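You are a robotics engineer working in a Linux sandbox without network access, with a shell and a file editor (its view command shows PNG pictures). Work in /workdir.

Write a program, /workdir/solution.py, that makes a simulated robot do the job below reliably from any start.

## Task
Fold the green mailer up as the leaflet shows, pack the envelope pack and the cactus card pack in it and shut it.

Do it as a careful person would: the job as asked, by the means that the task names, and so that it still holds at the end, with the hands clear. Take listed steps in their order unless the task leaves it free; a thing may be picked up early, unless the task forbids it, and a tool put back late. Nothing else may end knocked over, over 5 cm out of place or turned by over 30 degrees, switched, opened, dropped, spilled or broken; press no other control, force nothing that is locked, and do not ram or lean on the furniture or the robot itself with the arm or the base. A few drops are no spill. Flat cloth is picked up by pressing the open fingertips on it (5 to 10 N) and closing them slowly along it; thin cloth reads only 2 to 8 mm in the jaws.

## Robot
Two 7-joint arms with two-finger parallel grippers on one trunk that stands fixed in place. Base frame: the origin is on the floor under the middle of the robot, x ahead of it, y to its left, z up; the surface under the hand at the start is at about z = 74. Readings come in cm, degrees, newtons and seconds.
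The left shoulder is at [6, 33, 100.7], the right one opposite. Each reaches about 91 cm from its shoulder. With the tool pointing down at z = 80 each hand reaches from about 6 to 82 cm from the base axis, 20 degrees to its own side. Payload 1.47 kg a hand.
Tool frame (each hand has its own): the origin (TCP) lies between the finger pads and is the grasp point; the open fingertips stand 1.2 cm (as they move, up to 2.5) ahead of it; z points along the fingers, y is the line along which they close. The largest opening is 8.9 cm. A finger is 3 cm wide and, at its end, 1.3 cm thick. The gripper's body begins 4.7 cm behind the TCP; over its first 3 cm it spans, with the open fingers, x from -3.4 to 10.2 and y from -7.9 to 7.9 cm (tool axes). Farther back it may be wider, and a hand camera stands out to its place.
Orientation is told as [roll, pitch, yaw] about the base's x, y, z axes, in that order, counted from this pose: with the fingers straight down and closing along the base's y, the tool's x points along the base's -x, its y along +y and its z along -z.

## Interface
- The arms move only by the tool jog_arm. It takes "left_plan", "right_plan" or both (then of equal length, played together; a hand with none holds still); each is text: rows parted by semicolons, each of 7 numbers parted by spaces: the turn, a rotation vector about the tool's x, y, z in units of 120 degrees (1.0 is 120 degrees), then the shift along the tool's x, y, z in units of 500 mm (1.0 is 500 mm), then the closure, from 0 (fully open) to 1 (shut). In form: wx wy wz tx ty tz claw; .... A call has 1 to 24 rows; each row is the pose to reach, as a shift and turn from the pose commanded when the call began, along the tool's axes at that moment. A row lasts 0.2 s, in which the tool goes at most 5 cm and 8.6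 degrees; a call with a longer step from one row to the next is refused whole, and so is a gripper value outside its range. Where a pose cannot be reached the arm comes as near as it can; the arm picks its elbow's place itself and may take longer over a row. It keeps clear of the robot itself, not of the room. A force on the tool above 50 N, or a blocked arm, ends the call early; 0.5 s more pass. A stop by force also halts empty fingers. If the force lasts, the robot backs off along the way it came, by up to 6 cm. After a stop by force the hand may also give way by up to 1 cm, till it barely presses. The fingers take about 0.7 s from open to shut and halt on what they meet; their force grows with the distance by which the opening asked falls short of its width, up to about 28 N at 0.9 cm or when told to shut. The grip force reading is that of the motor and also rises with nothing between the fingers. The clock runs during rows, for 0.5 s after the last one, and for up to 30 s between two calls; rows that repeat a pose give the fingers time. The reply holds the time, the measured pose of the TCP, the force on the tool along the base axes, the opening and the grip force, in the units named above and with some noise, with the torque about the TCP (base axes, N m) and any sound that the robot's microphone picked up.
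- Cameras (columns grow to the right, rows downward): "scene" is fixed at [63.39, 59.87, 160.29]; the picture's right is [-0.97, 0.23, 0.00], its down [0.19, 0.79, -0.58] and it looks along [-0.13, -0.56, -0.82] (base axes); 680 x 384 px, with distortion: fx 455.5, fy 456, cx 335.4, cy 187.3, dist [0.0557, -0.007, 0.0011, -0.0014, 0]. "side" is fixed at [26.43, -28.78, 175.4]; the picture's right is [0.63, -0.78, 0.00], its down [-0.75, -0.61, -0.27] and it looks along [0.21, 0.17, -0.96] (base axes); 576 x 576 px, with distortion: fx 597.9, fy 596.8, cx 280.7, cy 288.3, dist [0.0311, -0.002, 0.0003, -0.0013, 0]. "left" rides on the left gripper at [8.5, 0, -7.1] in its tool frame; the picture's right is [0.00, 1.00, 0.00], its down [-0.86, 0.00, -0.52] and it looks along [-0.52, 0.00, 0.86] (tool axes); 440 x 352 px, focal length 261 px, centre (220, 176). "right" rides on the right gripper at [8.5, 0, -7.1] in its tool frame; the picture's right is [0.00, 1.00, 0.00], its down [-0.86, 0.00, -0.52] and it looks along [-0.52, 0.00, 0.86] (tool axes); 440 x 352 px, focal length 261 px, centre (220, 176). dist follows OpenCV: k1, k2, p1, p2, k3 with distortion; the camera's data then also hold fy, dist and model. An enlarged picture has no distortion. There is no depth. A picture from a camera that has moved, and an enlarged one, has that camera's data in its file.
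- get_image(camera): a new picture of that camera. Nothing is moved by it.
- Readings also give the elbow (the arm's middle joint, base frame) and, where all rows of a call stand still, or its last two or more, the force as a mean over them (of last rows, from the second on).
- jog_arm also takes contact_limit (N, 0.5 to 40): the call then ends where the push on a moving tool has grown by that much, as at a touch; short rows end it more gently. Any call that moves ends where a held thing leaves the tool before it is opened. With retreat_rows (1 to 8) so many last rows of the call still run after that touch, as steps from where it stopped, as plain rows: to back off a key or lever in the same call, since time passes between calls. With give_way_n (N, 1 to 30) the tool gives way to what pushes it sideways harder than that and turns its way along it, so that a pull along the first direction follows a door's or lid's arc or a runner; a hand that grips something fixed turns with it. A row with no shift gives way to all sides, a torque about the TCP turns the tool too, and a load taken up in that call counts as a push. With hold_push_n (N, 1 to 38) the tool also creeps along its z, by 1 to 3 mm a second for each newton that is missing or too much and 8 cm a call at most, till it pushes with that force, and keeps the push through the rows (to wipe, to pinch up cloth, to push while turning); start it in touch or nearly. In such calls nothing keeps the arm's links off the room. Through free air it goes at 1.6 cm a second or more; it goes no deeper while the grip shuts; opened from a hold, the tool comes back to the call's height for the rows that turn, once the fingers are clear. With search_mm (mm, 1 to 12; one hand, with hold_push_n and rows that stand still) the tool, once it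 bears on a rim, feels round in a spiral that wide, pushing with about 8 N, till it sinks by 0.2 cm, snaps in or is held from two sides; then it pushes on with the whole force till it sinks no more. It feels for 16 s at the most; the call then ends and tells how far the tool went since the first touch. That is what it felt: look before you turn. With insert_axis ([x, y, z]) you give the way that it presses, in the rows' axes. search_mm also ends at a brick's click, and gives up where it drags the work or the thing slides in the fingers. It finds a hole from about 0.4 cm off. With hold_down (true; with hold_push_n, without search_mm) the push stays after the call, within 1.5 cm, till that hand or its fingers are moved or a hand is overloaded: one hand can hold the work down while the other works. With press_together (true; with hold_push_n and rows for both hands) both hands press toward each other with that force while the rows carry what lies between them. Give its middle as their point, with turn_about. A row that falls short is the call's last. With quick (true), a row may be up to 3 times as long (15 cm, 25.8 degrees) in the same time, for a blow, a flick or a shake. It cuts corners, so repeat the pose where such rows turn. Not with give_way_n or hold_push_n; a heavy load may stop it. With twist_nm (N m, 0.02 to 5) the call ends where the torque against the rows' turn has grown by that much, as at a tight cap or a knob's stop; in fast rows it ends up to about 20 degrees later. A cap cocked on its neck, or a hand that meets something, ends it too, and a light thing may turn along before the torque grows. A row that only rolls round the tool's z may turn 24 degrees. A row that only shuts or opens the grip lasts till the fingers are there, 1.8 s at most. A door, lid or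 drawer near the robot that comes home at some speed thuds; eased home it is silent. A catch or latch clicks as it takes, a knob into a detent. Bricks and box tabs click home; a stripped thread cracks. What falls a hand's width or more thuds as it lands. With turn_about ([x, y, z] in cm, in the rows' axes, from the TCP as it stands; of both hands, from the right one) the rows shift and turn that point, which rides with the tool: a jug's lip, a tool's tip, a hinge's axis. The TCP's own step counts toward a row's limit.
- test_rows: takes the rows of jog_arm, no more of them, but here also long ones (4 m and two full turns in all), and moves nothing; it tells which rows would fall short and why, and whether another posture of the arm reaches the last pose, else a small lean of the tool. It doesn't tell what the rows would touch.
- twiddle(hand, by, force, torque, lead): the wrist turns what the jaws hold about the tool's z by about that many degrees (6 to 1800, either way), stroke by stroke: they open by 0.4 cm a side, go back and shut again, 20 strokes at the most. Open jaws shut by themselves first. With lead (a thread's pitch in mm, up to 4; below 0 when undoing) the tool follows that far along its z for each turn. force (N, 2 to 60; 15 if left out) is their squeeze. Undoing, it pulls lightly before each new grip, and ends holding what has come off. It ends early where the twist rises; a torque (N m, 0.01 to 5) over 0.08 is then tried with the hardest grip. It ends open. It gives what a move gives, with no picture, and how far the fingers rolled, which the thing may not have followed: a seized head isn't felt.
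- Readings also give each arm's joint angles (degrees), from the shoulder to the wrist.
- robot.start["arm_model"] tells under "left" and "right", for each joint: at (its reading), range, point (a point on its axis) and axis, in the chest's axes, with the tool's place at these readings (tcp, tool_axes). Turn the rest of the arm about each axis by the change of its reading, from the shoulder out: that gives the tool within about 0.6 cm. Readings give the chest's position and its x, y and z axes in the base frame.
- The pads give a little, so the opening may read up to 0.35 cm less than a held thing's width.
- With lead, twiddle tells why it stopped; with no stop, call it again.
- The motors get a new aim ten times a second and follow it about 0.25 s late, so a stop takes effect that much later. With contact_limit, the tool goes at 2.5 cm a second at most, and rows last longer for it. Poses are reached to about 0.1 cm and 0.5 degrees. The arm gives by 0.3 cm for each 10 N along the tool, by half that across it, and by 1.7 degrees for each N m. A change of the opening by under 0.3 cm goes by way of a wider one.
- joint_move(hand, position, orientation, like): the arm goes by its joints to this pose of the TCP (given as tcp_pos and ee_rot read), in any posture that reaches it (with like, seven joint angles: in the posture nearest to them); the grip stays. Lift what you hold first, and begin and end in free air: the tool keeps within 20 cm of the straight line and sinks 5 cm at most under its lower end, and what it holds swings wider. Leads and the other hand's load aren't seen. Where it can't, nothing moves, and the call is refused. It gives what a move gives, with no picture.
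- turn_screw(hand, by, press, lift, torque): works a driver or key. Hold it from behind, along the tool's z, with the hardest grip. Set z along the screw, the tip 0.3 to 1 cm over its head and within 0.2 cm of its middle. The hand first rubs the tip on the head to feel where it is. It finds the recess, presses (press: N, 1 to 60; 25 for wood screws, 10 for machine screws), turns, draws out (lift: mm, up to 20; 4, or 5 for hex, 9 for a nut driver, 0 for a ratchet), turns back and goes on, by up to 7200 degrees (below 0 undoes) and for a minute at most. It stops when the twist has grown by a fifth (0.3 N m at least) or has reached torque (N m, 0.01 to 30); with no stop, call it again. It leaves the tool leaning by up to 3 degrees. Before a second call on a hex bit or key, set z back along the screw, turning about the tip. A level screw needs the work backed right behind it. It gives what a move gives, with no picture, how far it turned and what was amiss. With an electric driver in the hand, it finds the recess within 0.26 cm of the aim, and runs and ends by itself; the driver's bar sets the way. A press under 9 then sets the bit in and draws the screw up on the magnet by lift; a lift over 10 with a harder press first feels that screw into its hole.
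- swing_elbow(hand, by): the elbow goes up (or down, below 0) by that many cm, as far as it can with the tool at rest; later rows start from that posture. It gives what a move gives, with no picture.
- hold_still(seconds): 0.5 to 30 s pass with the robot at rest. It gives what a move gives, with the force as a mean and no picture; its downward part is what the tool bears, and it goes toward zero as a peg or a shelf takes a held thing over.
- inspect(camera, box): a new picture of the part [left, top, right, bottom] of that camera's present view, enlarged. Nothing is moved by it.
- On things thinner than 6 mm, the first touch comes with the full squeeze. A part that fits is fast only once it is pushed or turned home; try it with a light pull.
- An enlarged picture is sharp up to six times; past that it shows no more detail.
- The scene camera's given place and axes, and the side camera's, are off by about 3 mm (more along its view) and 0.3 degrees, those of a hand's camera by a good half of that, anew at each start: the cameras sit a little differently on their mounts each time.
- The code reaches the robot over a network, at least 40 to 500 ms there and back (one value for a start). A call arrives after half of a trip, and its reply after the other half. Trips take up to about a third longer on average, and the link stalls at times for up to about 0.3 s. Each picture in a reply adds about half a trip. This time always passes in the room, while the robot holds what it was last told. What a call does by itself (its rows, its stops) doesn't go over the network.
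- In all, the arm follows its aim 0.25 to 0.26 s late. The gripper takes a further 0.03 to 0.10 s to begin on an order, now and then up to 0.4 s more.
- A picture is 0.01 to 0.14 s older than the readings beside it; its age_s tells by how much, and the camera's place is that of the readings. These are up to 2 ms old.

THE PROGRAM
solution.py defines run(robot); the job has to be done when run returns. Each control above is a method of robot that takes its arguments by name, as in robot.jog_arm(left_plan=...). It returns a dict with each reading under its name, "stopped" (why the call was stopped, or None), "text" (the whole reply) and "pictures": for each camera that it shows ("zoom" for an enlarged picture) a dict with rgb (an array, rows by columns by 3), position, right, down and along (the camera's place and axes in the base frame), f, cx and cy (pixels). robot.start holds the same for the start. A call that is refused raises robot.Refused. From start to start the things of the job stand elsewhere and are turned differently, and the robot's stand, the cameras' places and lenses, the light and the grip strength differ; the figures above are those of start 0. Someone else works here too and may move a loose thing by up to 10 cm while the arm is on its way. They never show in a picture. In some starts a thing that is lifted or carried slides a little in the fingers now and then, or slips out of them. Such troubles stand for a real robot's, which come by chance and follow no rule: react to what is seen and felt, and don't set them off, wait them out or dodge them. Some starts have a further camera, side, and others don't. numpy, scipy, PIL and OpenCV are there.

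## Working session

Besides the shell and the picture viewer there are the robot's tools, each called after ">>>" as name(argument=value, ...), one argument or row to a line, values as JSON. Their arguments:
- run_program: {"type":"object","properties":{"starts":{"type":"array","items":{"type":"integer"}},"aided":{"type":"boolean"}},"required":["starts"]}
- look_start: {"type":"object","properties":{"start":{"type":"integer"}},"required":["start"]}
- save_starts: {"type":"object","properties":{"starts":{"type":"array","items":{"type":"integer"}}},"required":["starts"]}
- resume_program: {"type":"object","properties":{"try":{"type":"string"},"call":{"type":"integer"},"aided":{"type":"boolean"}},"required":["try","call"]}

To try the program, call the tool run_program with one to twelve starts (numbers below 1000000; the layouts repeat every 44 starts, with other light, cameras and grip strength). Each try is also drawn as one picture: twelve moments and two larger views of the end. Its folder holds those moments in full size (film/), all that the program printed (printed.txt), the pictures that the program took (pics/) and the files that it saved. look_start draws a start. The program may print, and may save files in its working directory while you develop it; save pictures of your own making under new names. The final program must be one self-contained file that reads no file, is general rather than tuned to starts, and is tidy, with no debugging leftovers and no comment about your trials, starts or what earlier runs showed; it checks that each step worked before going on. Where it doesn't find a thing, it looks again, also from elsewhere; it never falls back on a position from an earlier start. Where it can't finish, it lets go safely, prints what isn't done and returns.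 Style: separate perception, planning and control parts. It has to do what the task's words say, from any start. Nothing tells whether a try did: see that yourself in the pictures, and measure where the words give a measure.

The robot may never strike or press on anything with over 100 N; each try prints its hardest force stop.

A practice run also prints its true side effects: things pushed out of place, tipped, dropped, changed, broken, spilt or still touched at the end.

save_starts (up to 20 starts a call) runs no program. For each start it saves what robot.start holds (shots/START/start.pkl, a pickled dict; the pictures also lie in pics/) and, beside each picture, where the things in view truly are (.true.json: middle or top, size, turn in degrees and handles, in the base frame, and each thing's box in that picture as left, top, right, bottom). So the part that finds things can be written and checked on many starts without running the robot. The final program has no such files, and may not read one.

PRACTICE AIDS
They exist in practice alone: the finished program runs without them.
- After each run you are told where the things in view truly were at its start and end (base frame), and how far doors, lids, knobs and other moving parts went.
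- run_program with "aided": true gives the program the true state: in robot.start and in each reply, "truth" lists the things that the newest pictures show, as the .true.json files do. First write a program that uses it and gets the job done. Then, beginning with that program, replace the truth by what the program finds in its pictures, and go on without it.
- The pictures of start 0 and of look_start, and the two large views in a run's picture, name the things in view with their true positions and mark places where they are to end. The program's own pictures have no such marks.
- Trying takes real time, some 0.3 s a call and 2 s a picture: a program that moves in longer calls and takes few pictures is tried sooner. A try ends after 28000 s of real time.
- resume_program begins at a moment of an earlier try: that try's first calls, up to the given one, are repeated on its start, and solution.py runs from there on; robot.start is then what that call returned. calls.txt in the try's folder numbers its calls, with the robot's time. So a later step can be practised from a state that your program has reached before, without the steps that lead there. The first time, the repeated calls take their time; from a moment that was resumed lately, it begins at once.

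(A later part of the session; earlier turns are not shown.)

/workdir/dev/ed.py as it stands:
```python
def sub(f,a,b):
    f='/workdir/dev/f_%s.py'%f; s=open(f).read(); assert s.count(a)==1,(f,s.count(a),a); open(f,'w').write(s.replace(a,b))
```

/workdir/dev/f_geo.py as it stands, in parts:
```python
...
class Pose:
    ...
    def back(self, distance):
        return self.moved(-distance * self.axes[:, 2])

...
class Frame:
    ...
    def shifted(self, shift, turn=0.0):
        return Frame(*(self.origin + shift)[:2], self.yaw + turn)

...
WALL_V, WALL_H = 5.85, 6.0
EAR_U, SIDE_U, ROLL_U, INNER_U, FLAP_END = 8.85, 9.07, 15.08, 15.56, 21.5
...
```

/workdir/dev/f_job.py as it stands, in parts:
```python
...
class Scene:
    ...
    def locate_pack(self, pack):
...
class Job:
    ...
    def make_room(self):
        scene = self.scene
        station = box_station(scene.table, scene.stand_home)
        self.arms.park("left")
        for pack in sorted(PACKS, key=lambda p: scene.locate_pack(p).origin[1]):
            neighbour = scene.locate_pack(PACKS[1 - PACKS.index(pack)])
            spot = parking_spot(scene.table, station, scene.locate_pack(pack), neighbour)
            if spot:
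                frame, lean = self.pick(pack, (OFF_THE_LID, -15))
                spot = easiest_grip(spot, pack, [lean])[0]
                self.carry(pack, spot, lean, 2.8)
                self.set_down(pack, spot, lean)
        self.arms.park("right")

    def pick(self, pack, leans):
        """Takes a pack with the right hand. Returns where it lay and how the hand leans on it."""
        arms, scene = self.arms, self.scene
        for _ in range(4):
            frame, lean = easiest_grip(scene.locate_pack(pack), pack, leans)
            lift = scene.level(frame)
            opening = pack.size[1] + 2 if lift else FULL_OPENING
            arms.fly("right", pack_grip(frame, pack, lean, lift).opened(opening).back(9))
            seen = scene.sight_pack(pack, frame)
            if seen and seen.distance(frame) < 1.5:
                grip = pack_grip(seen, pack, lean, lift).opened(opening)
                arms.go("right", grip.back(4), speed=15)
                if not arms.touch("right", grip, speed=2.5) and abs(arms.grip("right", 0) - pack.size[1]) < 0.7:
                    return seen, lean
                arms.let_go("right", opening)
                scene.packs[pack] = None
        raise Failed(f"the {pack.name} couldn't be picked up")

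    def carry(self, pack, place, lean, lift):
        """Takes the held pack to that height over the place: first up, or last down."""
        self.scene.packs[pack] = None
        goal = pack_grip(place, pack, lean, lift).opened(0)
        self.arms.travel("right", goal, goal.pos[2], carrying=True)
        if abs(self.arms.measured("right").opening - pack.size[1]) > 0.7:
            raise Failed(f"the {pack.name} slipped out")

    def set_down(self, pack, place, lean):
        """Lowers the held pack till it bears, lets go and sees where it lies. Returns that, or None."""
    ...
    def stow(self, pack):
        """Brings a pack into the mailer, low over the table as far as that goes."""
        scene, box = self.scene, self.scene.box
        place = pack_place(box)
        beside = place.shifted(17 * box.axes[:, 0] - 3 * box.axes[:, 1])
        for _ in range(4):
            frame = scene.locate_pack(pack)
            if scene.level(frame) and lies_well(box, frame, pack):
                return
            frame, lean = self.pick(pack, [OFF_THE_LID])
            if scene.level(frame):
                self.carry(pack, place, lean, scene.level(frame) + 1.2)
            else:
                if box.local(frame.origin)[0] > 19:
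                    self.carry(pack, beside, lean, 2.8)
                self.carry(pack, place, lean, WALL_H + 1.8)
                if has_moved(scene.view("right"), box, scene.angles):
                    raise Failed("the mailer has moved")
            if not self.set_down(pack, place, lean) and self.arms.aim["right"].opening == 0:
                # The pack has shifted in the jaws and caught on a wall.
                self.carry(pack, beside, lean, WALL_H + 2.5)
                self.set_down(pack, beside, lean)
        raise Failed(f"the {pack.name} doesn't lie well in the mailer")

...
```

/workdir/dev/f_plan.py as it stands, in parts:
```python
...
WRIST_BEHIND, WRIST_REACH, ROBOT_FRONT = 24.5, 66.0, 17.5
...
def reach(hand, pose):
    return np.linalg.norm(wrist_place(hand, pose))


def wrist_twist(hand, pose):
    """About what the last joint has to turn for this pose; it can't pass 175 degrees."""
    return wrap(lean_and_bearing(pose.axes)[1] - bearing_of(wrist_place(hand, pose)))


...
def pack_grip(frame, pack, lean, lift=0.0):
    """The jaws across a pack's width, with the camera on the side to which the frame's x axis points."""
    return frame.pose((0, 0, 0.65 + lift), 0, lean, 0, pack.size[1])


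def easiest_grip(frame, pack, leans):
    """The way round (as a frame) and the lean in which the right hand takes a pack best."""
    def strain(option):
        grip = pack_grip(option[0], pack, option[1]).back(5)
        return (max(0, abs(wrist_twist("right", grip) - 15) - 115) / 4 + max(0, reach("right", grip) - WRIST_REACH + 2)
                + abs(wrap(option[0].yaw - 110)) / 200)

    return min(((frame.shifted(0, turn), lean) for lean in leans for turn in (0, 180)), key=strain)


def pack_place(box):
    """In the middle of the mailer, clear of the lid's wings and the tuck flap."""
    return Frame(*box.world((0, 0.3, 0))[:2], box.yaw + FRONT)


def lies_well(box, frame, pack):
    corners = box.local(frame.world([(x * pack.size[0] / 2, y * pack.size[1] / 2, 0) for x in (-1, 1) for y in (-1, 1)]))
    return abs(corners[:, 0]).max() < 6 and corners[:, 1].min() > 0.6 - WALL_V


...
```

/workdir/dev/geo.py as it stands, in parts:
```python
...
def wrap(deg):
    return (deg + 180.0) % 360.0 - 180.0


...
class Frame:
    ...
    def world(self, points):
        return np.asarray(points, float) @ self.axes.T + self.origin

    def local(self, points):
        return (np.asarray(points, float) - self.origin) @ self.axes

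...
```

>>> run_program(
  starts=[13,8,11,18],
  aided=true,
)

```text
start 13: the program ran to its end; ended at 1333 s after 617 calls; force stops 1, the hardest at 50 N; side effects: mailer on the floor; picture: runs/060_start13/film.png
truly, at the start (base frame, cm): green mailer middle [57.1, 23.3, 74.1], turned -80.0 degrees; envelope pack middle [64.9, -12.1, 74.8], turned -168.0 degrees; green mailer inside top [57.5, 23.4, 74.2], turned -80.0 degrees; cactus card pack middle [51.4, -7.0, 74.9], turned -39.0 degrees; green mailer front wall middle [48.4, 21.7, 74.1], turned to 0.1 degrees (shut 90.0, open 0.0); green mailer left front ear middle [46.5, 33.0, 74.1], turned to 0.1 degrees (shut 90.0, open 0.0); green mailer left outer wall middle [54.9, 35.2, 74.1], turned to 0.0 degrees (shut 90.0, open 0.0); green mailer left wall top middle [54.4, 38.4, 74.1], turned to 0.0 degrees (shut 90.0, open 0.0); tea towel middle [60.5, -49.8, 74.1]; green mailer back wall middle [65.8, 24.9, 74.1], turned to 0.8 degrees (shut 90.0, open 0.0); green mailer left inner wall middle [53.8, 41.5, 74.1], turned to 0.0 degrees (shut 90.0, open 0.0); green mailer left back ear middle [63.6, 36.1, 74.1], turned to -0.0 degrees (shut 90.0, open 0.0); green mailer right front ear middle [50.6, 10.5, 74.1], turned to -0.0 degrees (shut 90.0, open 0.0); green mailer right outer wall middle [59.3, 11.4, 74.1], turned to 0.0 degrees (shut 90.0, open 0.0); green mailer right wall top middle [59.8, 8.2, 74.1], turned to -0.0 degrees (shut 90.0, open 0.0); green mailer right back ear middle [67.7, 13.6, 74.1], turned to -0.0 degrees (shut 90.0, open 0.0)
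truly, at the end (base frame, cm): green mailer middle [31.7, 8.5, 5.9], turned -118.0 degrees; envelope pack middle [51.6, 2.8, 74.8], turned -179.0 degrees; cactus card pack middle [46.0, -26.9, 74.9], turned -90.0 degrees; tea towel middle [60.5, -49.8, 74.1]
truly, parts that move: green mailer front wall turns from 90 (shut) to 0 (open) degrees: 0.1 at the start, 0.1 to 0.1 on the way, 0.1 at the end; green mailer left front ear turns from 90 (shut) to 0 (open) degrees: 0.1 at the start, 0.1 to 0.1 on the way, 0.1 at the end; green mailer left outer wall turns from 90 (shut) to 0 (open) degrees: 0 at the start, 0 to 0 on the way, 0 at the end; green mailer left wall top turns from 90 (shut) to 0 (open) degrees: 0 at the start, 0 to 0 on the way, 0 at the end; green mailer back wall turns from 90 (shut) to 0 (open) degrees: 0.8 at the start, 0.8 to 0.8 on the way, 0.8 at the end; green mailer left inner wall turns from 90 (shut) to 0 (open) degrees: 0 at the start, 0 to 0 on the way, 0 at the end; green mailer left back ear turns from 90 (shut) to 0 (open) degrees: -0 at the start, -0 to -0 on the way, -0 at the end; green mailer right front ear turns from 90 (shut) to 0 (open) degrees: -0 at the start, -0 to -0 on the way, -0 at the end
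Not done from packing on: the mailer doesn't look as it should

start 8: the program ran to its end; ended at 832 s after 419 calls; force stops 0; side effects: none; picture: runs/060_start8/film.png
truly, at the start (base frame, cm): green mailer middle [62.2, 20.2, 74.1], turned -79.0 degrees; envelope pack middle [70.1, -18.9, 74.8], turned -143.0 degrees; green mailer inside top [62.6, 20.3, 74.2], turned -79.0 degrees; cactus card pack middle [57.6, -24.2, 74.9], turned -114.0 degrees; green mailer front wall middle [53.5, 18.6, 74.1], turned to 0.0 degrees (shut 90.0, open 0.0); green mailer left front ear middle [51.5, 29.8, 74.1], turned to -0.0 degrees (shut 90.0, open 0.0); tea towel middle [60.5, -54.8, 74.1]; green mailer right front ear middle [55.8, 7.4, 74.1], turned to -0.0 degrees (shut 90.0, open 0.0); green mailer left outer wall middle [59.9, 32.1, 74.1], turned to -0.0 degrees (shut 90.0, open 0.0); green mailer left wall top middle [59.3, 35.3, 74.1], turned to 0.0 degrees (shut 90.0, open 0.0); green mailer left inner wall middle [58.7, 38.4, 74.1], turned to 0.0 degrees (shut 90.0, open 0.0); green mailer right outer wall middle [64.4, 8.3, 74.1], turned to -0.0 degrees (shut 90.0, open 0.0); green mailer right wall top middle [65.0, 5.1, 74.1], turned to 0.0 degrees (shut 90.0, open 0.0); green mailer back wall middle [70.9, 21.9, 74.1], turned to -0.0 degrees (shut 90.0, open 0.0); green mailer left back ear middle [68.6, 33.1, 74.1], turned to 0.0 degrees (shut 90.0, open 0.0); green mailer right inner wall middle [65.6, 2.0, 74.1], turned to 0.0 degrees (shut 90.0, open 0.0)
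truly, at the end (base frame, cm): green mailer middle [50.7, 3.5, 74.1], turned -87.0 degrees; envelope pack middle [51.2, 3.7, 75.0], turned 2.0 degrees; green mailer inside top [51.1, 3.5, 74.2], turned -87.0 degrees; cactus card pack middle [51.2, 3.6, 76.7], turned 1.0 degrees; green mailer left wall top middle [50.3, 12.4, 80.1], turned to 88.0 degrees (shut 90.0, open 0.0); green mailer left front ear middle [47.0, 12.2, 77.0], turned to 89.5 degrees (shut 90.0, open 0.0); green mailer left outer wall middle [50.3, 12.6, 77.1], turned to 89.5 degrees (shut 90.0, open 0.0); green mailer left inner wall middle [50.3, 12.1, 77.2], turned to 91.3 degrees (shut 90.0, open 0.0); green mailer left lid wing middle [50.6, 11.2, 77.7], turned to 103.2 degrees (shut 90.0, open 0.0); green mailer left back ear middle [53.7, 12.5, 77.1], turned to 89.5 degrees (shut 90.0, open 0.0); tea towel middle [60.5, -54.8, 74.1]; green mailer right wall top middle [51.1, -5.4, 80.1], turned to 88.1 degrees (shut 90.0, open 0.0)
truly, parts that move: green mailer front wall turns from 90 (shut) to 0 (open) degrees: 0 at the start, 0 to 0 on the way, 0 at the end; green mailer left front ear turns from 90 (shut) to 0 (open) degrees: -0 at the start, -0 to -0 on the way, -0 at the end; green mailer right front ear turns from 90 (shut) to 0 (open) degrees: -0 at the start, -0 to -0 on the way, -0 at the end; green mailer left outer wall turns from 90 (shut) to 0 (open) degrees: -0 at the start, -0 to -0 on the way, 0 at the end; green mailer left wall top turns from 90 (shut) to 0 (open) degrees: 0 at the start, 0 to 0 on the way, 0 at the end; green mailer left inner wall turns from 90 (shut) to 0 (open) degrees: 0 at the start, 0 to 0 on the way, 0 at the end; green mailer right outer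 wall turns from 90 (shut) to 0 (open) degrees: -0 at the start, -0 to 0.1 on the way, 0.1 at the end; green mailer right wall top turns from 90 (shut) to 0 (open) degrees: 0 at the start, 0 to 0 on the way, -0 at the end
The mailer is folded, packed and shut.

start 11: the program ran to its end; ended at 1265 s after 568 calls; force stops 0; side effects: none; picture: runs/060_start11/film.png
truly, at the start (base frame, cm): green mailer middle [59.4, 13.9, 74.2], turned -117.0 degrees; envelope pack middle [50.2, -14.4, 74.8], turned 69.0 degrees; green mailer inside top [59.8, 13.7, 74.3], turned -117.0 degrees; cactus card pack middle [64.6, -23.8, 74.9], turned -85.0 degrees; green mailer front wall middle [51.6, 17.9, 74.2], turned to 0.0 degrees (shut 90.0, open 0.0); green mailer right front ear middle [46.5, 7.6, 74.1], turned to 0.4 degrees (shut 90.0, open 0.0); green mailer left front ear middle [56.8, 28.0, 74.3], turned to -0.0 degrees (shut 90.0, open 0.0); green mailer right outer wall middle [54.0, 3.1, 74.1], turned to 0.4 degrees (shut 90.0, open 0.0); green mailer right wall top middle [52.5, 0.2, 74.1], turned to 0.1 degrees (shut 90.0, open 0.0); green mailer right inner wall middle [51.1, -2.6, 74.1], turned to 0.0 degrees (shut 90.0, open 0.0); green mailer left outer wall middle [64.9, 24.7, 74.3], turned to -0.1 degrees (shut 90.0, open 0.0); tea towel middle [65.5, -59.8, 74.1]; green mailer left wall top middle [66.3, 27.6, 74.3], turned to -0.0 degrees (shut 90.0, open 0.0); green mailer back wall middle [67.3, 9.9, 74.2], turned to 0.1 degrees (shut 90.0, open 0.0); green mailer right back ear middle [62.0, -0.2, 74.1], turned to 0.1 degrees (shut 90.0, open 0.0); green mailer left inner wall middle [67.8, 30.4, 74.4], turned to -0.0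 degrees (shut 90.0, open 0.0)
truly, at the end (base frame, cm): green mailer middle [54.1, 4.8, 74.1], turned -89.0 degrees; envelope pack middle [55.1, 5.1, 75.0], turned -180.0 degrees; cactus card pack middle [54.7, 5.3, 76.7], turned 1.0 degrees; green mailer left wall top middle [53.9, 13.7, 80.1], turned to 90.2 degrees (shut 90.0, open 0.0); green mailer left front ear middle [50.6, 13.6, 77.0], turned to 89.5 degrees (shut 90.0, open 0.0); green mailer left outer wall middle [53.9, 13.9, 77.1], turned to 89.5 degrees (shut 90.0, open 0.0); green mailer left inner wall middle [53.9, 13.4, 77.1], turned to 89.1 degrees (shut 90.0, open 0.0); green mailer left lid wing middle [54.2, 12.6, 77.7], turned to 103.2 degrees (shut 90.0, open 0.0); green mailer left back ear middle [57.3, 13.8, 77.1], turned to 89.5 degrees (shut 90.0, open 0.0)
truly, parts that move: green mailer front wall turns from 90 (shut) to 0 (open) degrees: 0 at the start, 0 to 0 on the way, 0 at the end; green mailer right front ear turns from 90 (shut) to 0 (open) degrees: 0.4 at the start, 0.4 to 0.5 on the way, 0.5 at the end; green mailer left front ear turns from 90 (shut) to 0 (open) degrees: -0 at the start, -0 to -0 on the way, -0 at the end; green mailer right outer wall turns from 90 (shut) to 0 (open) degrees: 0.4 at the start, 0.4 to 0.5 on the way, 0.5 at the end; green mailer right wall top turns from 90 (shut) to 0 (open) degrees: 0.1 at the start, 0.1 to 0.1 on the way, 0.1 at the end; green mailer right inner wall turns from 90 (shut) to 0 (open) degrees: 0 at the start, 0 to 0 on the way, 0 at the end; green mailer left outer wall turns from 90 (shut) to 0 (open) degrees: -0.1 at the start, -0.1 to -0.1 on the way, -0.1 at the end; green mailer left wall top turns from 90 (shut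) to 0 (open) degrees: -0 at the start, -0 to -0 on the way, -0 at the end
The mailer is folded, packed and shut.

start 18: the program ran to its end; ended at 1725 s after 771 calls; force stops 3, the hardest at 50 N; side effects: none; picture: runs/060_start18/film.png
truly, at the start (base frame, cm): green mailer middle [46.6, 29.8, 74.2], turned -110.0 degrees; envelope pack middle [51.1, -17.1, 74.8], turned -24.0 degrees; green mailer inside top [47.0, 29.7, 74.3], turned -110.0 degrees; cactus card pack middle [47.8, -4.7, 74.9], turned -96.0 degrees; green mailer left front ear middle [42.5, 43.5, 74.4], turned to -0.0 degrees (shut 90.0, open 0.0); green mailer left outer wall middle [50.8, 41.1, 74.3], turned to -0.9 degrees (shut 90.0, open 0.0); green mailer left wall top middle [52.0, 44.2, 74.3], turned to -0.0 degrees (shut 90.0, open 0.0); green mailer left inner wall middle [53.1, 47.2, 74.3], turned to -0.0 degrees (shut 90.0, open 0.0); green mailer front wall middle [38.4, 32.9, 74.2], turned to 0.1 degrees (shut 90.0, open 0.0); green mailer left back ear middle [58.8, 37.5, 74.4], turned to -0.0 degrees (shut 90.0, open 0.0); green mailer back wall middle [54.9, 26.7, 74.2], turned to 0.1 degrees (shut 90.0, open 0.0); green mailer right front ear middle [34.5, 22.1, 74.1], turned to 0.9 degrees (shut 90.0, open 0.0); green mailer right outer wall middle [42.4, 18.5, 74.1], turned to 0.8 degrees (shut 90.0, open 0.0); green mailer left lid wing middle [66.9, 33.5, 74.4], turned to -0.0 degrees (shut 90.0, open 0.0); mailer leaflet middle [77.6, -6.7, 87.3], turned -91.0 degrees; green mailer right inner wall middle [40.2, 12.4, 74.1], turned to 0.0 degrees (shut 90.0, open 0.0)
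truly, at the end (base frame, cm): green mailer middle [51.1, 4.6, 74.1], turned -83.0 degrees; envelope pack middle [51.8, 4.9, 75.0], turned 6.0 degrees; green mailer inside top [51.5, 4.6, 74.2], turned -83.0 degrees; cactus card pack middle [51.9, 4.8, 76.7], turned 6.0 degrees; green mailer left wall top middle [50.0, 13.4, 80.1], turned to 88.7 degrees (shut 90.0, open 0.0); tea towel middle [50.5, -54.8, 74.1]; green mailer left front ear middle [46.8, 13.0, 77.0], turned to 89.5 degrees (shut 90.0, open 0.0); green mailer left outer wall middle [50.0, 13.6, 77.1], turned to 89.5 degrees (shut 90.0, open 0.0); green mailer left inner wall middle [50.1, 13.1, 77.2], turned to 90.6 degrees (shut 90.0, open 0.0); green mailer left lid wing middle [50.6, 12.3, 77.7], turned to 103.2 degrees (shut 90.0, open 0.0); green mailer left back ear middle [53.5, 13.8, 77.1], turned to 89.5 degrees (shut 90.0, open 0.0)
truly, parts that move: green mailer left front ear turns from 90 (shut) to 0 (open) degrees: -0 at the start, -0 to -0 on the way, -0 at the end; green mailer left outer wall turns from 90 (shut) to 0 (open) degrees: -0.9 at the start, -0.9 to -0.9 on the way, -0.9 at the end; green mailer left wall top turns from 90 (shut) to 0 (open) degrees: -0 at the start, -0 to -0 on the way, -0 at the end; green mailer left inner wall turns from 90 (shut) to 0 (open) degrees: -0 at the start, -0 to -0 on the way, -0 at the end; green mailer front wall turns from 90 (shut) to 0 (open) degrees: 0.1 at the start, 0.1 to 0.1 on the way, 0.1 at the end; green mailer left back ear turns from 90 (shut) to 0 (open) degrees: -0 at the start, -0 to -0 on the way, -0 at the end; green mailer back wall turns from 90 (shut) to 0 (open) degrees: 0.1 at the start, 0.1 to 0.1 on the way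, 0.1 at the end; green mailer right front ear turns from 90 (shut) to 0 (open) degrees: 0.9 at the start, 0.9 to 0.9 on the way, 0.9 at the end
The mailer is folded, packed and shut.
```

```bash
cd /workdir; for s in 13 8 11 18; do echo == $s; grep "####\|!!!!\|REFUS\|MOVED" runs/060_start$s/log.txt | cut -c1-220; done
```

```text
== 13
#### 0 finding the things call 0 t=0
#### 1 making room call 6 t=9
#### 2 laying out the blank call 50 t=80
#### 3 raising the back wall call 321 t=743
#### 4 raising the front wall call 360 t=832
#### 5 turning the mailer to the robot call 384 t=896
#### 6 folding the ears in call 407 t=936
#### 7 rolling the right wall call 467 t=1080
#### 8 rolling the left wall call 507 t=1152
#### 9 packing call 539 t=1206
!!!! _rise:990 < travel:955 < carry:1239 < stow:1569 < pack:1550 Failed('the right arm was stopped: stopped in row 3 (right hand): the held thing left the tool; the commanded pose is now the measured one')
#### 9 packing call 561 t=1241
  * confirm call 579 MOVED err(19.34,-5.74|28.3)
!!!! stow:1571 < pack:1550 Failed('the mailer has moved')
== 8
#### 0 finding the things call 0 t=0
#### 1 making room call 6 t=9
!!!! both:920 < go:923 < travel:956 < carry:1239 < make_room:1213 Failed('the right arm was stopped: stopped in row 5 (right hand): the held thing left the tool; the commanded pose is now the measured one')
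#### 1 making room call 21 t=37
#### 2 laying out the blank call 40 t=65
  REFUSED joint_move it found no way there; nothing moved
#### 3 raising the back wall call 70 t=122
#### 4 raising the front wall call 109 t=211
#### 5 turning the mailer to the robot call 133 t=276
#### 6 folding the ears in call 156 t=320
#### 7 rolling the right wall call 216 t=459
#### 8 rolling the left wall call 255 t=527
#### 9 packing call 287 t=582
!!!! both:920 < go:923 < travel:956 < carry:1239 < stow:1568 < pack:1550 Failed('the right arm was stopped: stopped in row 11 (right hand): the held thing left the tool; the commanded pose is now the measured one')
#### 9 packing call 340 t=670
#### 10 shutting the lid call 368 t=714
#### 11 end call 415 t=824
== 11
#### 0 finding the things call 0 t=0
#### 1 making room call 6 t=9
#### 2 laying out the blank call 52 t=74
#### 3 raising the back wall call 250 t=618
#### 4 raising the front wall call 288 t=705
#### 5 turning the mailer to the robot call 312 t=772
#### 6 folding the ears in call 335 t=812
#### 7 rolling the right wall call 395 t=947
#### 8 rolling the left wall call 435 t=1014
#### 9 packing call 471 t=1073
#### 10 shutting the lid call 516 t=1145
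#### 11 end call 564 t=1258
== 18
#### 0 finding the things call 0 t=0
#### 1 making room call 6 t=10
#### 2 laying out the blank call 38 t=61
#### 3 raising the back wall call 458 t=1063
#### 4 raising the front wall call 496 t=1153
#### 5 turning the mailer to the robot call 520 t=1220
#### 6 folding the ears in call 543 t=1258
#### 7 rolling the right wall call 603 t=1403
#### 8 rolling the left wall call 643 t=1474
#### 9 packing call 676 t=1530
#### 10 shutting the lid call 721 t=1602
#### 11 end call 767 t=1718
```

View /workdir/runs/060_start13/film.png

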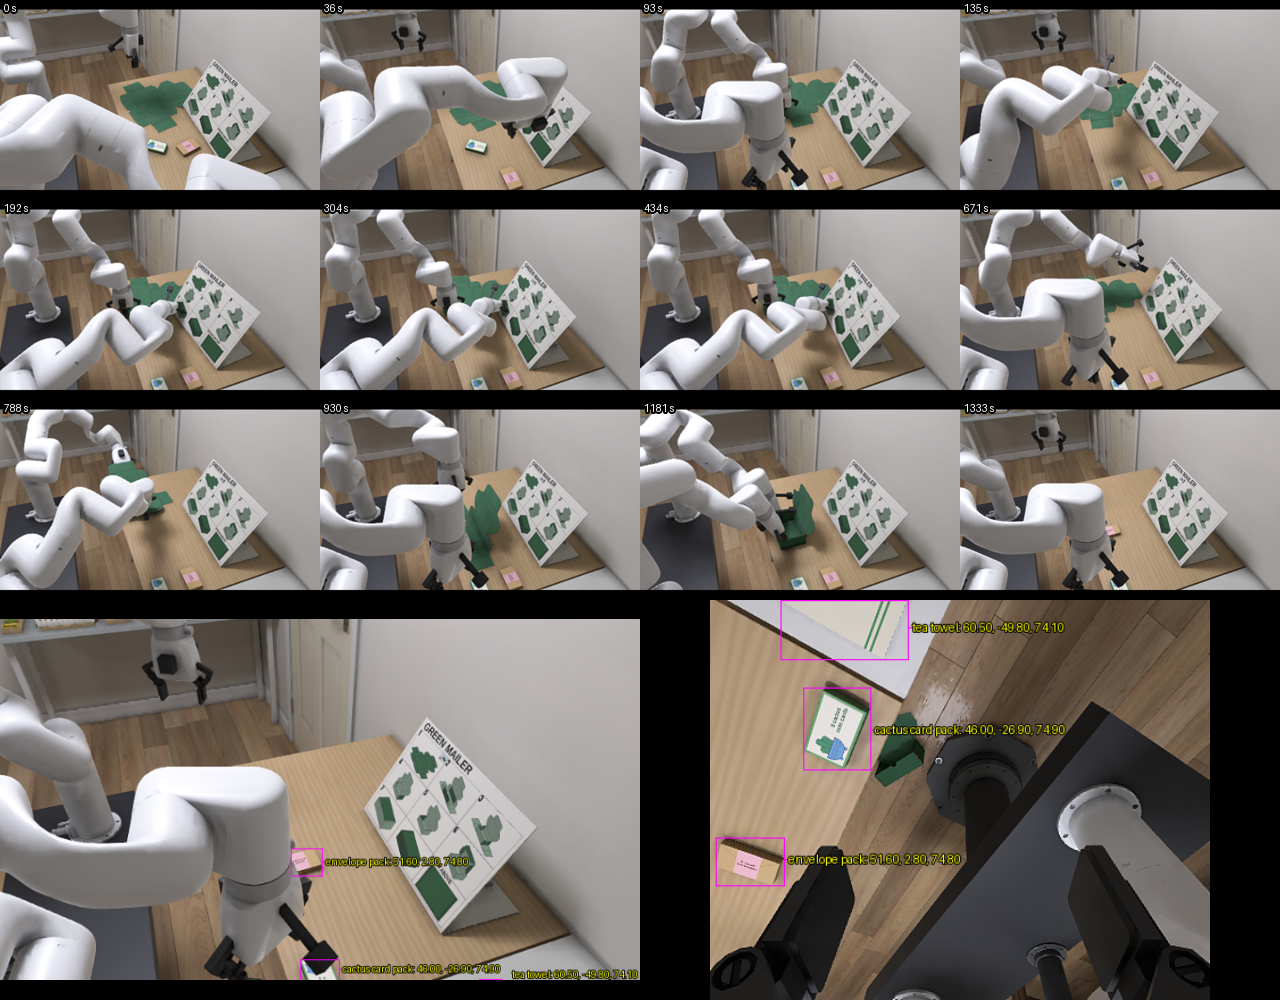

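```bash
cd /workdir && awk '/#### 9 packing call 539/{f=1} f' runs/060_start13/log.txt | cut -c1-230 | head -70
```

```text
#### 9 packing call 539 t=1206
  * pack ep err(0.10,0.35|0.0) 
545 1217s pick:1228 R(28.2,8.5,5.5)w8.9 
546 1219s pick:1229 R(29.0,8.4,1.7)w8.9 
547 1220s pick:1229 R(29.3,8.5,0.8)w5.7 
548 1221s carry:1239 R(29.2,8.4,3.5)w5.7 EP(59.2,-26.7,77.5|-90) 
549 1225s carry:1239 R(17.1,-2.1,3.5)w5.7 EP(48.9,-14.2,77.6|0) 
550 1227s carry:1239 R(17.0,-2.1,8.1)w0.0q11,4,14,138,-13,28,-145 EP(49.0,-14.2,74.8|0) stopped in row 3 (right hand): the held thing left the tool; the commanded pose is now the measured one
!!!! _rise:990 < travel:955 < carry:1239 < stow:1569 < pack:1550 Failed('the right arm was stopped: stopped in row 3 (right hand): the held thing left the tool; the commanded pose is now the measured one')
551 1228s hands_off:1189 R(17.0,-2.1,8.0)w2.0 
552 1229s hands_off:1190 R(17.0,-3.6,16.0)w2.0 
  * fit call 561 v2 s2 err(0.34,-0.04|0.3) q0.000 back 87/85 lid -7/-6 
#### 9 packing call 561 t=1241
  * pack ep none 
  * pack ccp err(0.40,0.20|0.0) 
  * pack ep err(0.10,0.25|0.0) 
  * pack ccp err(0.30,0.40|0.0) 
  * pack ep err(0.25,-0.05|0.0) 
573 1257s pick:1228 R(17.0,-0.4,5.5)w8.8 
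574 1259s pick:1229 R(17.1,-1.4,1.6)w8.8 
575 1261s pick:1229 R(17.1,-1.4,0.7)w5.7 
576 1262s carry:1239 R(17.2,-1.5,8.4)w5.7 EP(49.0,-14.2,82.5|0) 
577 1266s carry:1239 R(9.1,18.0,8.4)w5.7 GM(39.0,12.8,74.1|-118/2) EP(50.7,-3.8,82.4|113/11) 
578 1268s carry:1239 R(-4.1,20.1,8.4)w5.7 GM(31.7,8.5,5.9|-118/85) EP(51.6,2.8,82.5|-179) heard: thud, thud
  * confirm call 579 MOVED err(19.34,-5.74|28.3)
!!!! stow:1571 < pack:1550 Failed('the mailer has moved')
580 1274s hands_off:1185 R(-4.2,20.0,0.7)w5.7 EP(51.6,2.8,74.8|-179) 
581 1275s hands_off:1189 R(-4.2,19.9,1.2)w7.7 
582 1276s hands_off:1190 R(-3.3,18.5,9.1)w7.7 
  * fit call 591 v2 s2 err(18.42,-6.73|28.2) q1.000 back 104/85 lid -3/-6 
  * fit call 591 v2 s6 err(-9.48,-6.05|28.3) q1.000 back 87/85 lid -7/-6 
  * fit call 597 v2 s2 err(-0.58,-5.47|28.2) q1.000 back 82/85 lid -9/-6 
  * fit call 597 v2 s6 err(49.63,-20.87|23.0) q0.111 back 87/85 lid -7/-6 
  * fit call 607 v2 s2 err(18.97,-8.22|27.9) q1.000 back 104/85 lid -3/-6 
  * fit call 607 v2 s6 err(-9.54,-5.88|28.1) q1.000 back 87/85 lid -7/-6 
  * fit call 613 v2 s2 err(-0.71,-6.41|27.5) q1.000 back 75/85 lid -1/-6 
  * fit call 613 v2 s6 err(49.48,-21.01|23.0) q0.105 back 87/85 lid -8/-6 
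Not done from packing on: the mailer doesn't look as it should
```

```bash
cd /workdir && cat > /tmp/e2.py <<'EOF'
exec(open('/workdir/dev/ed.py').read())
sub('plan','''def easiest_grip(frame, pack, leans):
    """The way round (as a frame) and the lean in which the right hand takes a pack best."""
    def strain(option):
        grip = pack_grip(option[0], pack, option[1]).back(5)
        return (max(0, abs(wrist_twist("right", grip) - 15) - 115) / 4 + max(0, reach("right", grip) - WRIST_REACH + 2)
                + abs(wrap(option[0].yaw - 110)) / 200)
''','''def easiest_grip(frame, pack, leans, box):
    """The way round (as a frame) and the lean in which the right hand takes a pack best, its camera off the lid."""
    def strain(option):
        grip = pack_grip(option[0], pack, option[1]).back(5)
        u, v, _ = box.local(option[0].world(10 * X))
        return (max(0, abs(wrist_twist("right", grip) - 15) - 115) / 4 + max(0, reach("right", grip) - WRIST_REACH + 2)
                + abs(wrap(option[0].yaw - 110)) / 200 + 5 * max(0, 10.5 - math.hypot(max(0, abs(u) - SIDE_U), v - WALL_V)))
''')
sub('plan','''def lies_well(''','''def pack_doorstep(box):
    return pack_place(box).shifted(box.axes @ (17, -3, 0))


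def way_to_doorstep(box, frame):
    """The frames over which a pack gets next to the mailer. It turns only where the camera swings clear of the lid."""
    doorstep, out = pack_doorstep(box), box.local(frame.origin)[0]
    turn = wrap(doorstep.yaw - frame.yaw - 120) + 120
    if abs(turn) < 30:
        return [doorstep] if out > 19 else []
    clear = frame.shifted(max(0, 28 - out) * box.axes[:, 0])
    return [clear] * int(out < 27) + [clear.shifted(0, turn - 60)] * int(turn > 70) + [doorstep]


def lies_well(''')
sub('job','''                spot = easiest_grip(spot, pack, [lean])[0]''','''                spot = easiest_grip(spot, pack, [lean], scene.box)[0]''')
sub('job','''easiest_grip(scene.locate_pack(pack), pack, leans)''','''easiest_grip(scene.locate_pack(pack), pack, leans, scene.box)''')
sub('job','''        place = pack_place(box)
        beside = place.shifted(17 * box.axes[:, 0] - 3 * box.axes[:, 1])
''','''        place, doorstep = pack_place(box), pack_doorstep(box)
''')
sub('job','''                if box.local(frame.origin)[0] > 19:
                    self.carry(pack, beside, lean, 2.8)
''','''                for stop in way_to_doorstep(box, frame):
                    self.carry(pack, stop, lean, 2.8)
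''')
sub('job','''                self.carry(pack, beside, lean, WALL_H + 2.5)
                self.set_down(pack, beside, lean)''','''                self.carry(pack, doorstep, lean, WALL_H + 2.5)
                self.set_down(pack, doorstep, lean)''')
EOF
python3 /tmp/e2.py; grep -n "stow\|carry:\|pick:\|set_down\|pack \|!!!" runs/060_start8/log.txt | sed -n 1,75p | cut -c1-200
```

```text
5:  * pack ep err(-0.02,0.14|0.3) 
6:  * pack ccp err(-0.01,0.21|-0.3) 
8:9 19s pick:1224 R(40.8,-11.8,30.9)w8.9 ML(88.8,-14.7,87.3|-92) 
9:  * pack ccp err(-0.03,0.22|-0.4) 
10:12 22s pick:1228 R(41.5,-12.4,5.5)w8.9 
11:13 24s pick:1229 R(42.3,-12.8,1.6)w8.9 
12:14 25s pick:1229 R(42.4,-12.9,0.6)w5.5 
13:15 26s carry:1239 R(42.4,-13.0,3.4)w5.5 CCP(57.5,-24.2,77.6|-114) 
14:16 29s carry:1239 R(42.8,-24.6,3.4)w0.0q16,8,-2,139,-19,38,-61 CCP(48.1,-26.3,74.9|-94) stopped in row 5 (right hand): the held thing left the tool; the commanded pose is now the measured one
15:!!!! both:920 < go:923 < travel:956 < carry:1239 < make_room:1213 Failed('the right arm was stopped: stopped in row 5 (right hand): the held thing left the tool; the commanded pose is now the measu
19:  * pack ep err(-0.01,0.06|0.3) 
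20:  * pack ccp err(0.00,0.10|-0.4) 
21:  * pack ep err(-0.17,0.09|0.6) 
22:28 46s pick:1228 R(40.4,-1.1,5.3)w8.9 
23:29 48s pick:1229 R(39.9,-0.1,1.6)w8.9 
24:30 50s pick:1229 R(39.8,0.2,0.6)w5.7 
25:31 51s carry:1239 R(39.8,0.0,3.4)w5.7 EP(69.9,-18.8,77.5|-143) 
26:32 53s carry:1239 R(45.6,-10.1,3.5)w5.7 EP(61.0,-26.4,77.6|-90) 
27:33 55s set_down:1247 R(45.7,-10.1,1.5)w5.7 EP(61.0,-26.4,75.7|-90) 
28:34 57s set_down:1248 R(45.7,-10.1,0.6)w5.7 EP(61.0,-26.4,74.8|-90) 
29:35 58s set_down:1251 R(45.8,-10.1,1.0)w7.4 
30:36 59s set_down:1251 R(48.0,-10.6,9.7)w7.4 
31:  * pack ep err(0.10,-0.10|0.0) 
80:  * pack ep err(0.05,0.20|0.0) 
81:  * pack ccp err(0.04,0.19|-0.4) 
167:  * pack ep err(-0.15,-0.00|0.0) 
168:293 593s pick:1228 R(28.0,11.3,5.5)w8.9 EP(59.3,-30.5,74.8|-90) 
169:294 596s pick:1229 R(28.7,11.4,1.6)w8.9 EP(58.8,-31.8,74.8|-90) 
170:295 597s pick:1229 R(28.8,11.7,1.2)w0.0F(-1,-0,10) EP(59.6,-32.3,74.8|-80) 
171:296 599s pick:1231 R(28.5,11.7,2.3)w8.9 
172:297 600s pick:1231 R(27.2,11.3,8.5)w8.9 
173:  * pack ep err(-0.07,0.28|-0.7) 
174:  * pack ccp err(0.06,0.25|-0.6) 
175:  * pack ep err(-0.19,0.14|-0.1) 
176:305 612s pick:1228 R(33.6,9.5,5.7)w8.9 
177:306 614s pick:1229 R(34.5,9.6,1.5)w8.9 
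178:307 616s pick:1229 R(34.7,9.6,0.6)w5.7 EP(59.0,-32.4,74.8|-78) 
179:308 617s carry:1239 R(34.6,9.7,3.5)w5.7 EP(59.0,-32.2,77.6|-78) 
180:309 620s carry:1239 R(17.0,-2.3,3.5)w5.7 EP(47.4,-14.3,77.6|-1) 
181:310 621s carry:1239 R(16.8,-2.4,8.6)w5.7 EP(47.4,-14.2,82.6|-1) 
182:311 623s carry:1239 R(-0.2,0.5,8.4)w5.7 EP(50.7,2.8,82.6|-1) 
184:313 628s set_down:1247 R(-0.2,0.4,1.9)w5.7 EP(50.6,2.9,75.9|-1) 
185:314 630s set_down:1248 R(-0.1,0.6,0.9)w5.7 EP(50.7,2.8,75.0|-1) 
186:315 631s set_down:1251 R(-0.1,0.5,1.3)w7.4 
187:316 632s set_down:1251 R(0.1,-1.5,10.0)w7.4 
188:  * pack ep none 
189:  * pack ep err(0.00,0.05|1.0) 
190:  * pack ccp err(0.01,0.22|-0.6) 
191:  * pack ccp err(-0.17,0.17|-0.4) 
192:325 646s pick:1228 R(27.7,-1.5,5.6)w8.9 
193:326 648s pick:1229 R(28.6,-1.6,1.6)w8.9 
194:327 650s pick:1229 R(28.9,-1.6,0.8)w5.4F(0,-0,2) 
195:328 651s carry:1239 R(28.9,-1.5,3.5)w5.4 CCP(47.9,-26.3,77.7|-94) 
196:329 654s carry:1239 R(20.7,-2.3,3.3)w0.0q2,9,20,140,-22,27,-109 CCP(47.8,-22.3,74.9|-64) stopped in row 11 (right hand): the held thing left the tool; the commanded pose is now the measured one
197:!!!! both:920 < go:923 < travel:956 < carry:1239 < stow:1568 < pack:1550 Failed('the right arm was stopped: stopped in row 11 (right hand): the held thing left the tool; the commanded pose is now 
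202:  * pack ep err(-0.07,0.13|-0.5) 
203:  * pack ccp err(-0.07,0.14|0.6) 
204:  * pack ccp err(-0.21,0.02|0.6) 
205:349 686s pick:1228 R(24.0,-2.4,5.6)w8.9 
206:350 688s pick:1229 R(25.0,-2.3,1.7)w8.9 
207:351 689s pick:1229 R(25.1,-2.0,0.7)w5.4 
208:352 690s carry:1239 R(25.0,-2.0,3.4)w5.4 CCP(47.5,-22.4,77.6|-64) 
209:353 693s carry:1239 R(17.0,-2.4,3.5)w5.4 CCP(47.5,-14.3,77.7|-1) 
210:354 694s carry:1239 R(17.1,-2.4,8.4)w5.4 CCP(47.4,-14.3,82.7|-1) 
211:355 696s carry:1239 R(-0.1,0.6,8.5)w5.4 CCP(50.7,2.8,82.7|-1) 
213:357 700s set_down:1247 R(-0.1,0.4,3.5)w5.4 CCP(50.6,2.7,77.7|-1) 
214:358 702s set_down:1248 R(-0.0,0.5,2.5)w5.4 CCP(50.7,2.7,76.7|-1) 
215:359 703s set_down:1251 R(-0.0,0.5,2.8)w7.1 
216:360 704s set_down:1251 R(0.1,-1.4,11.6)w7.1 
217:  * pack ccp err(0.04,-0.01|-0.3) 
```

```bash
cd /workdir && for s in 13 11 18; do echo == $s; python3 dev/cyc.py runs/060_start$s/log.txt 2>&1 | cut -c1-170 | tail -25; done; grep -h "50 N\|force" runs/060_start13/log.txt runs/060_start18/log.txt | cut -c1-260
```

```text
== 13
   4       F 0 stand 84.3,-5.4|-90 E 74.8,15.6 box|-80 rel 10 E@box 10.7,15.9 rw 0.0-2.0
Traceback (most recent call last):
  File "/workdir/dev/cyc.py", line 26, in <module>
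    if n>=int(sys.argv[2]): break
              ~~~~~~~~^^^
IndexError: list index out of range
== 11
   4       F 0 stand 91.2,-12.7|-92 E 82.4,8.6 box|-117 rel -25 E@box -5.7,22.9 lid 0.0-1.1,tuck 1.1-13.5
Traceback (most recent call last):
  File "/workdir/dev/cyc.py", line 26, in <module>
    if n>=int(sys.argv[2]): break
              ~~~~~~~~^^^
IndexError: list index out of range
== 18
   4       F 0 stand 77.8,-6.6|-91 E 68.6,14.6 box|-111 rel -20 E@box 6.4,25.9 tuck 0.0-1.5
Traceback (most recent call last):
  File "/workdir/dev/cyc.py", line 26, in <module>
    if n>=int(sys.argv[2]): break
              ~~~~~~~~^^^
IndexError: list index out of range
206 477s unpin:1297 L(11.0,-8.0,0.2)w0.0q17,6,0,151,-0,22,93 GM(51.3,31.5,74.1|-99) stopped in row 2 (left hand): the force on the tool passed its limit at 50 N (the readings are from after the 
170 420s draw:1304 L(18.5,1.2,0.3)w0.0q29,5,5,151,-2,21,112 stopped in row 7 (left hand): the force on the tool passed its limit at 50 N (the readings are from after the 
221 550s draw:1304 L(19.3,2.2,0.3)w0.0F(1,-2,3)q26,6,4,151,-1,21,106 GM(46.6,31.7,74.3|-121/1) stopped in row 10 (left hand): the force on the tool passed its limit at 50 N (the readings are from after the
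271 668s draw:1304 L(20.2,2.8,0.2)w0.0q20,-3,5,163,1,18,100 GM(46.9,36.4,74.3|-134/2) stopped in row 5 (left hand): the force on the tool passed its limit at 50 N (the readings are from after the 
```

```bash
cd /workdir && cat dev/cyc.py | head -30; for s in 13 11 18; do echo == $s; python3 dev/cyc.py runs/060_start$s/log.txt 40 2>&1 | cut -c1-150 | tail -25; done
```

```text
import re,sys
exec(open('/workdir/dev/pz.py').read().split("def truth")[0])
def chord(box,stand):
    pts=[]
    for n,f in outlines({}).items():
        l=stand.local(box.world(f)); us=[]
        for a,b in zip(l,np.roll(l,1,axis=0)):
            if (a[1]+STAND_V)*(b[1]+STAND_V)<0: us.append(a[0]+(b[0]-a[0])*(-STAND_V-a[1])/(b[1]-a[1])+21)
        if us and max(us)>0: pts.append('%s %.1f-%.1f'%(''.join(w[0] for w in n.split()) if ' ' in n else n,max(0,min(us)),max(us)))
    return ','.join(pts)
L=open(sys.argv[1]).read().split('\n'); n=0; box=None; act=''; t=0; Fs=[]; t0=0
for l in L:
    m=re.search(r'GM\(([-\d.]+),([-\d.]+),[-\d.]+\|(-?\d+)',l)
    if m: box=Frame(*map(float,m.groups()))
    m=re.match(r'\d+ (\d+)s (\w+)',l)
    if m:
        t=int(m.group(1))
        if m.group(2) in('slide','draw','push_off','push_asid','push_home'): act=m.group(2).replace('push_','')[:5]
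        f=re.search(r'R\([^)]*\)w[\d.]+F\(([-\d]+),([-\d]+),([-\d]+)',l)
        if f and act!='slide': Fs.append(math.hypot(int(f.group(1)),int(f.group(2))))
    if l.startswith('!!!!'): print('   ',l[-110:])
    m=re.search(r'\* stand \S+ ([-\d.]+),([-\d.]+)\|(-?\d+)',l)
    if m and box:
        st=Frame(*map(float,m.groups())); E=st.world((-21,-STAND_V,0)); e=box.local(E)
        print('%4d %-5s F%2.0f stand %.1f,%.1f|%.0f E %.1f,%.1f box|%.0f rel %.0f E@box %.1f,%.1f'%(t,act,np.median(Fs) if Fs else 0,*st.origin[:2],st.yaw,*E[:2],box.yaw,wrap(box.yaw-st.yaw),*e[:2]),chord(box,st)); act=''; Fs=[]; n+=1
        if n>=int(sys.argv[2]): break
== 13
   4       F 0 stand 84.3,-5.4|-90 E 74.8,15.6 box|-80 rel 10 E@box 10.7,15.9 rw 0.0-2.0
  79       F 1 stand 84.1,-5.5|-90 E 74.5,15.5 box|-90 rel 0 E@box 10.3,14.7 rw 0.0-1.9
 112 draw  F 0 stand 76.6,-2.2|-83 E 64.6,17.5 box|-95 rel -12 E@box 10.2,14.0 rw 0.0-1.7
 127 asid  F 0 stand 77.2,-4.3|-82 E 64.8,15.2 box|-99 rel -17 E@box 10.1,13.7 rw 0.0-1.7
 230 off   F24 stand 78.1,-4.6|-87 E 67.5,15.9 box|-102 rel -15 E@box 10.2,15.0 rw 0.0-2.6
 328 off   F24 stand 78.6,-5.0|-94 E 70.5,16.6 box|-102 rel -8 E@box 10.2,17.1 rw 0.0-3.3
 443 off   F25 stand 80.9,-4.9|-96 E 73.6,17.0 box|-99 rel -3 E@box 10.3,20.1 rw 0.0-3.2
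 477 draw  F 0 stand 77.4,-3.2|-93 E 69.0,18.3 box|-99 rel -6 E@box 10.3,19.5 rw 0.0-3.2
 584 off   F25 stand 79.9,-2.8|-92 E 71.1,18.5 box|-96 rel -4 E@box 10.6,21.4 rw 0.0-1.4
 654 off   F24 stand 83.4,-2.6|-93 E 75.0,18.9 box|-94 rel -1 E@box 10.8,25.9 
 678 asid  F 0 stand 83.6,-5.1|-92 E 74.8,16.2 box|-94 rel -2 E@box 13.4,25.9 
 713 slide F 0 stand 83.8,-5.0|-92 E 75.0,16.3 box|-34 rel 58 E@box 27.5,4.3 
 738 slide F 0 stand 83.5,-5.0|-92 E 74.7,16.3 box|1 rel 93 E@box 25.0,-9.0 
    ped: stopped in row 3 (right hand): the held thing left the tool; the commanded pose is now the measured one')
    !!!! stow:1571 < pack:1550 Failed('the mailer has moved')
== 11
   4       F 0 stand 91.2,-12.7|-92 E 82.4,8.6 box|-117 rel -25 E@box -5.7,22.9 lid 0.0-1.1,tuck 1.1-13.5
  69       F 0 stand 90.9,-12.5|-92 E 82.1,8.8 box|-117 rel -25 E@box -5.8,22.5 lid 0.0-2.0,tuck 2.0-13.9
  96 draw  F 0 stand 86.4,-11.1|-92 E 77.6,10.2 box|-116 rel -24 E@box -5.7,22.6 lid 0.0-1.9,tuck 1.9-14.0
 340 off   F28 stand 89.6,-10.5|-90 E 80.0,10.5 box|-114 rel -24 E@box -6.2,24.8 tuck 0.0-9.8
 451 off   F26 stand 91.1,-10.0|-91 E 81.9,11.2 box|-113 rel -22 E@box -7.2,26.4 tuck 0.0-6.2
 475 asid  F 0 stand 91.2,-12.5|-90 E 81.7,8.5 box|-113 rel -23 E@box -7.5,26.3 tuck 0.0-6.2
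 545 off   F25 stand 94.7,-12.2|-89 E 84.8,8.6 box|-111 rel -22 E@box -8.0,29.9 
 585 slide F 0 stand 94.5,-12.3|-89 E 84.6,8.5 box|-49 rel 40 E@box 24.1,17.4 
 613 slide F 0 stand 94.8,-12.2|-89 E 84.9,8.6 box|-3 rel 86 E@box 30.3,-5.9 
== 18
   4       F 0 stand 77.8,-6.6|-91 E 68.6,14.6 box|-111 rel -20 E@box 6.4,25.9 tuck 0.0-1.5
  56       F 0 stand 77.7,-7.1|-91 E 68.5,14.1 box|-112 rel -21 E@box 7.2,25.3 tuck 0.0-0.7
  89 draw  F 0 stand 69.7,-3.0|-82 E 57.3,16.5 box|-113 rel -31 E@box 7.1,24.5 tuck 0.0-0.8
 107 asid  F 0 stand 70.5,-5.8|-81 E 57.8,13.4 box|-113 rel -32 E@box 7.0,24.4 tuck 0.0-1.0
 236 off   F26 stand 74.1,-5.0|-79 E 60.7,13.8 box|-111 rel -32 E@box 6.9,25.9 tuck 0.0-1.1
 386 off   F26 stand 76.7,-4.2|-80 E 63.6,14.8 box|-111 rel -31 E@box 6.5,26.1 tuck 0.0-1.5
 399 asid  F 0 stand 77.0,-6.8|-81 E 64.3,12.4 box|-113 rel -32 E@box 6.6,25.9 tuck 0.0-1.4
 421 draw  F 0 stand 76.8,-6.7|-81 E 64.1,12.5 box|-115 rel -34 E@box 6.3,25.5 tuck 0.0-1.9
 535 off   F26 stand 77.7,-6.6|-84 E 66.0,13.3 box|-119 rel -35 E@box 6.3,25.6 tuck 0.0-1.8
 556 draw  F 0 stand 77.1,-6.2|-83 E 65.1,13.5 box|-122 rel -39 E@box 6.3,25.1 tuck 0.0-2.0
 646 off   F25 stand 78.0,-6.0|-85 E 66.7,14.1 box|-130 rel -45 E@box 5.9,25.2 tuck 0.0-2.6
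 675 draw  F 0 stand 73.3,-4.0|-81 E 60.6,15.2 box|-136 rel -55 E@box 6.1,24.3 tuck 0.0-2.9
 693 asid  F 0 stand 73.8,-6.4|-79 E 60.4,12.4 box|-142 rel -63 E@box 7.0,23.8 tuck 0.0-1.7
 796 off   F24 stand 75.6,-5.4|-82 E 63.2,14.1 box|-146 rel -64 E@box 6.6,24.7 tuck 0.0-2.6
 824 draw  F 0 stand 68.9,-1.6|-79 E 55.5,17.2 box|-150 rel -71 E@box 5.7,24.3 tuck 0.0-4.2
 842 asid  F 0 stand 69.7,-5.7|-75 E 55.0,12.1 box|-154 rel -79 E@box 7.3,23.8 tuck 0.0-2.6
 892 off   F11 stand 73.3,-1.5|-71 E 57.4,15.2 box|-157 rel -86 E@box 7.9,23.4 
 906 asid  F 0 stand 74.2,-7.4|-74 E 59.2,10.2 box|-159 rel -85 E@box 8.1,28.8 
 928 home  F 1 stand 78.9,-8.1|-86 E 67.9,12.2 box|-159 rel -73 E@box -0.7,30.1 
 958 slide F 0 stand 78.8,-8.0|-86 E 67.8,12.3 box|-150 rel -64 E@box -6.5,30.7 
 984 slide F 0 stand 78.9,-7.8|-86 E 67.9,12.5 box|-117 rel -31 E@box 10.4,29.4 
1010 slide F 0 stand 78.9,-8.0|-86 E 67.9,12.3 box|-65 rel 21 E@box 25.5,16.7 
1034 slide F 0 stand 78.9,-8.2|-86 E 67.9,12.1 box|-13 rel 73 E@box 31.0,-2.4 
1058 slide F 0 stand 78.9,-8.1|-86 E 67.9,12.2 box|2 rel 88 E@box 27.5,-9.8 
```

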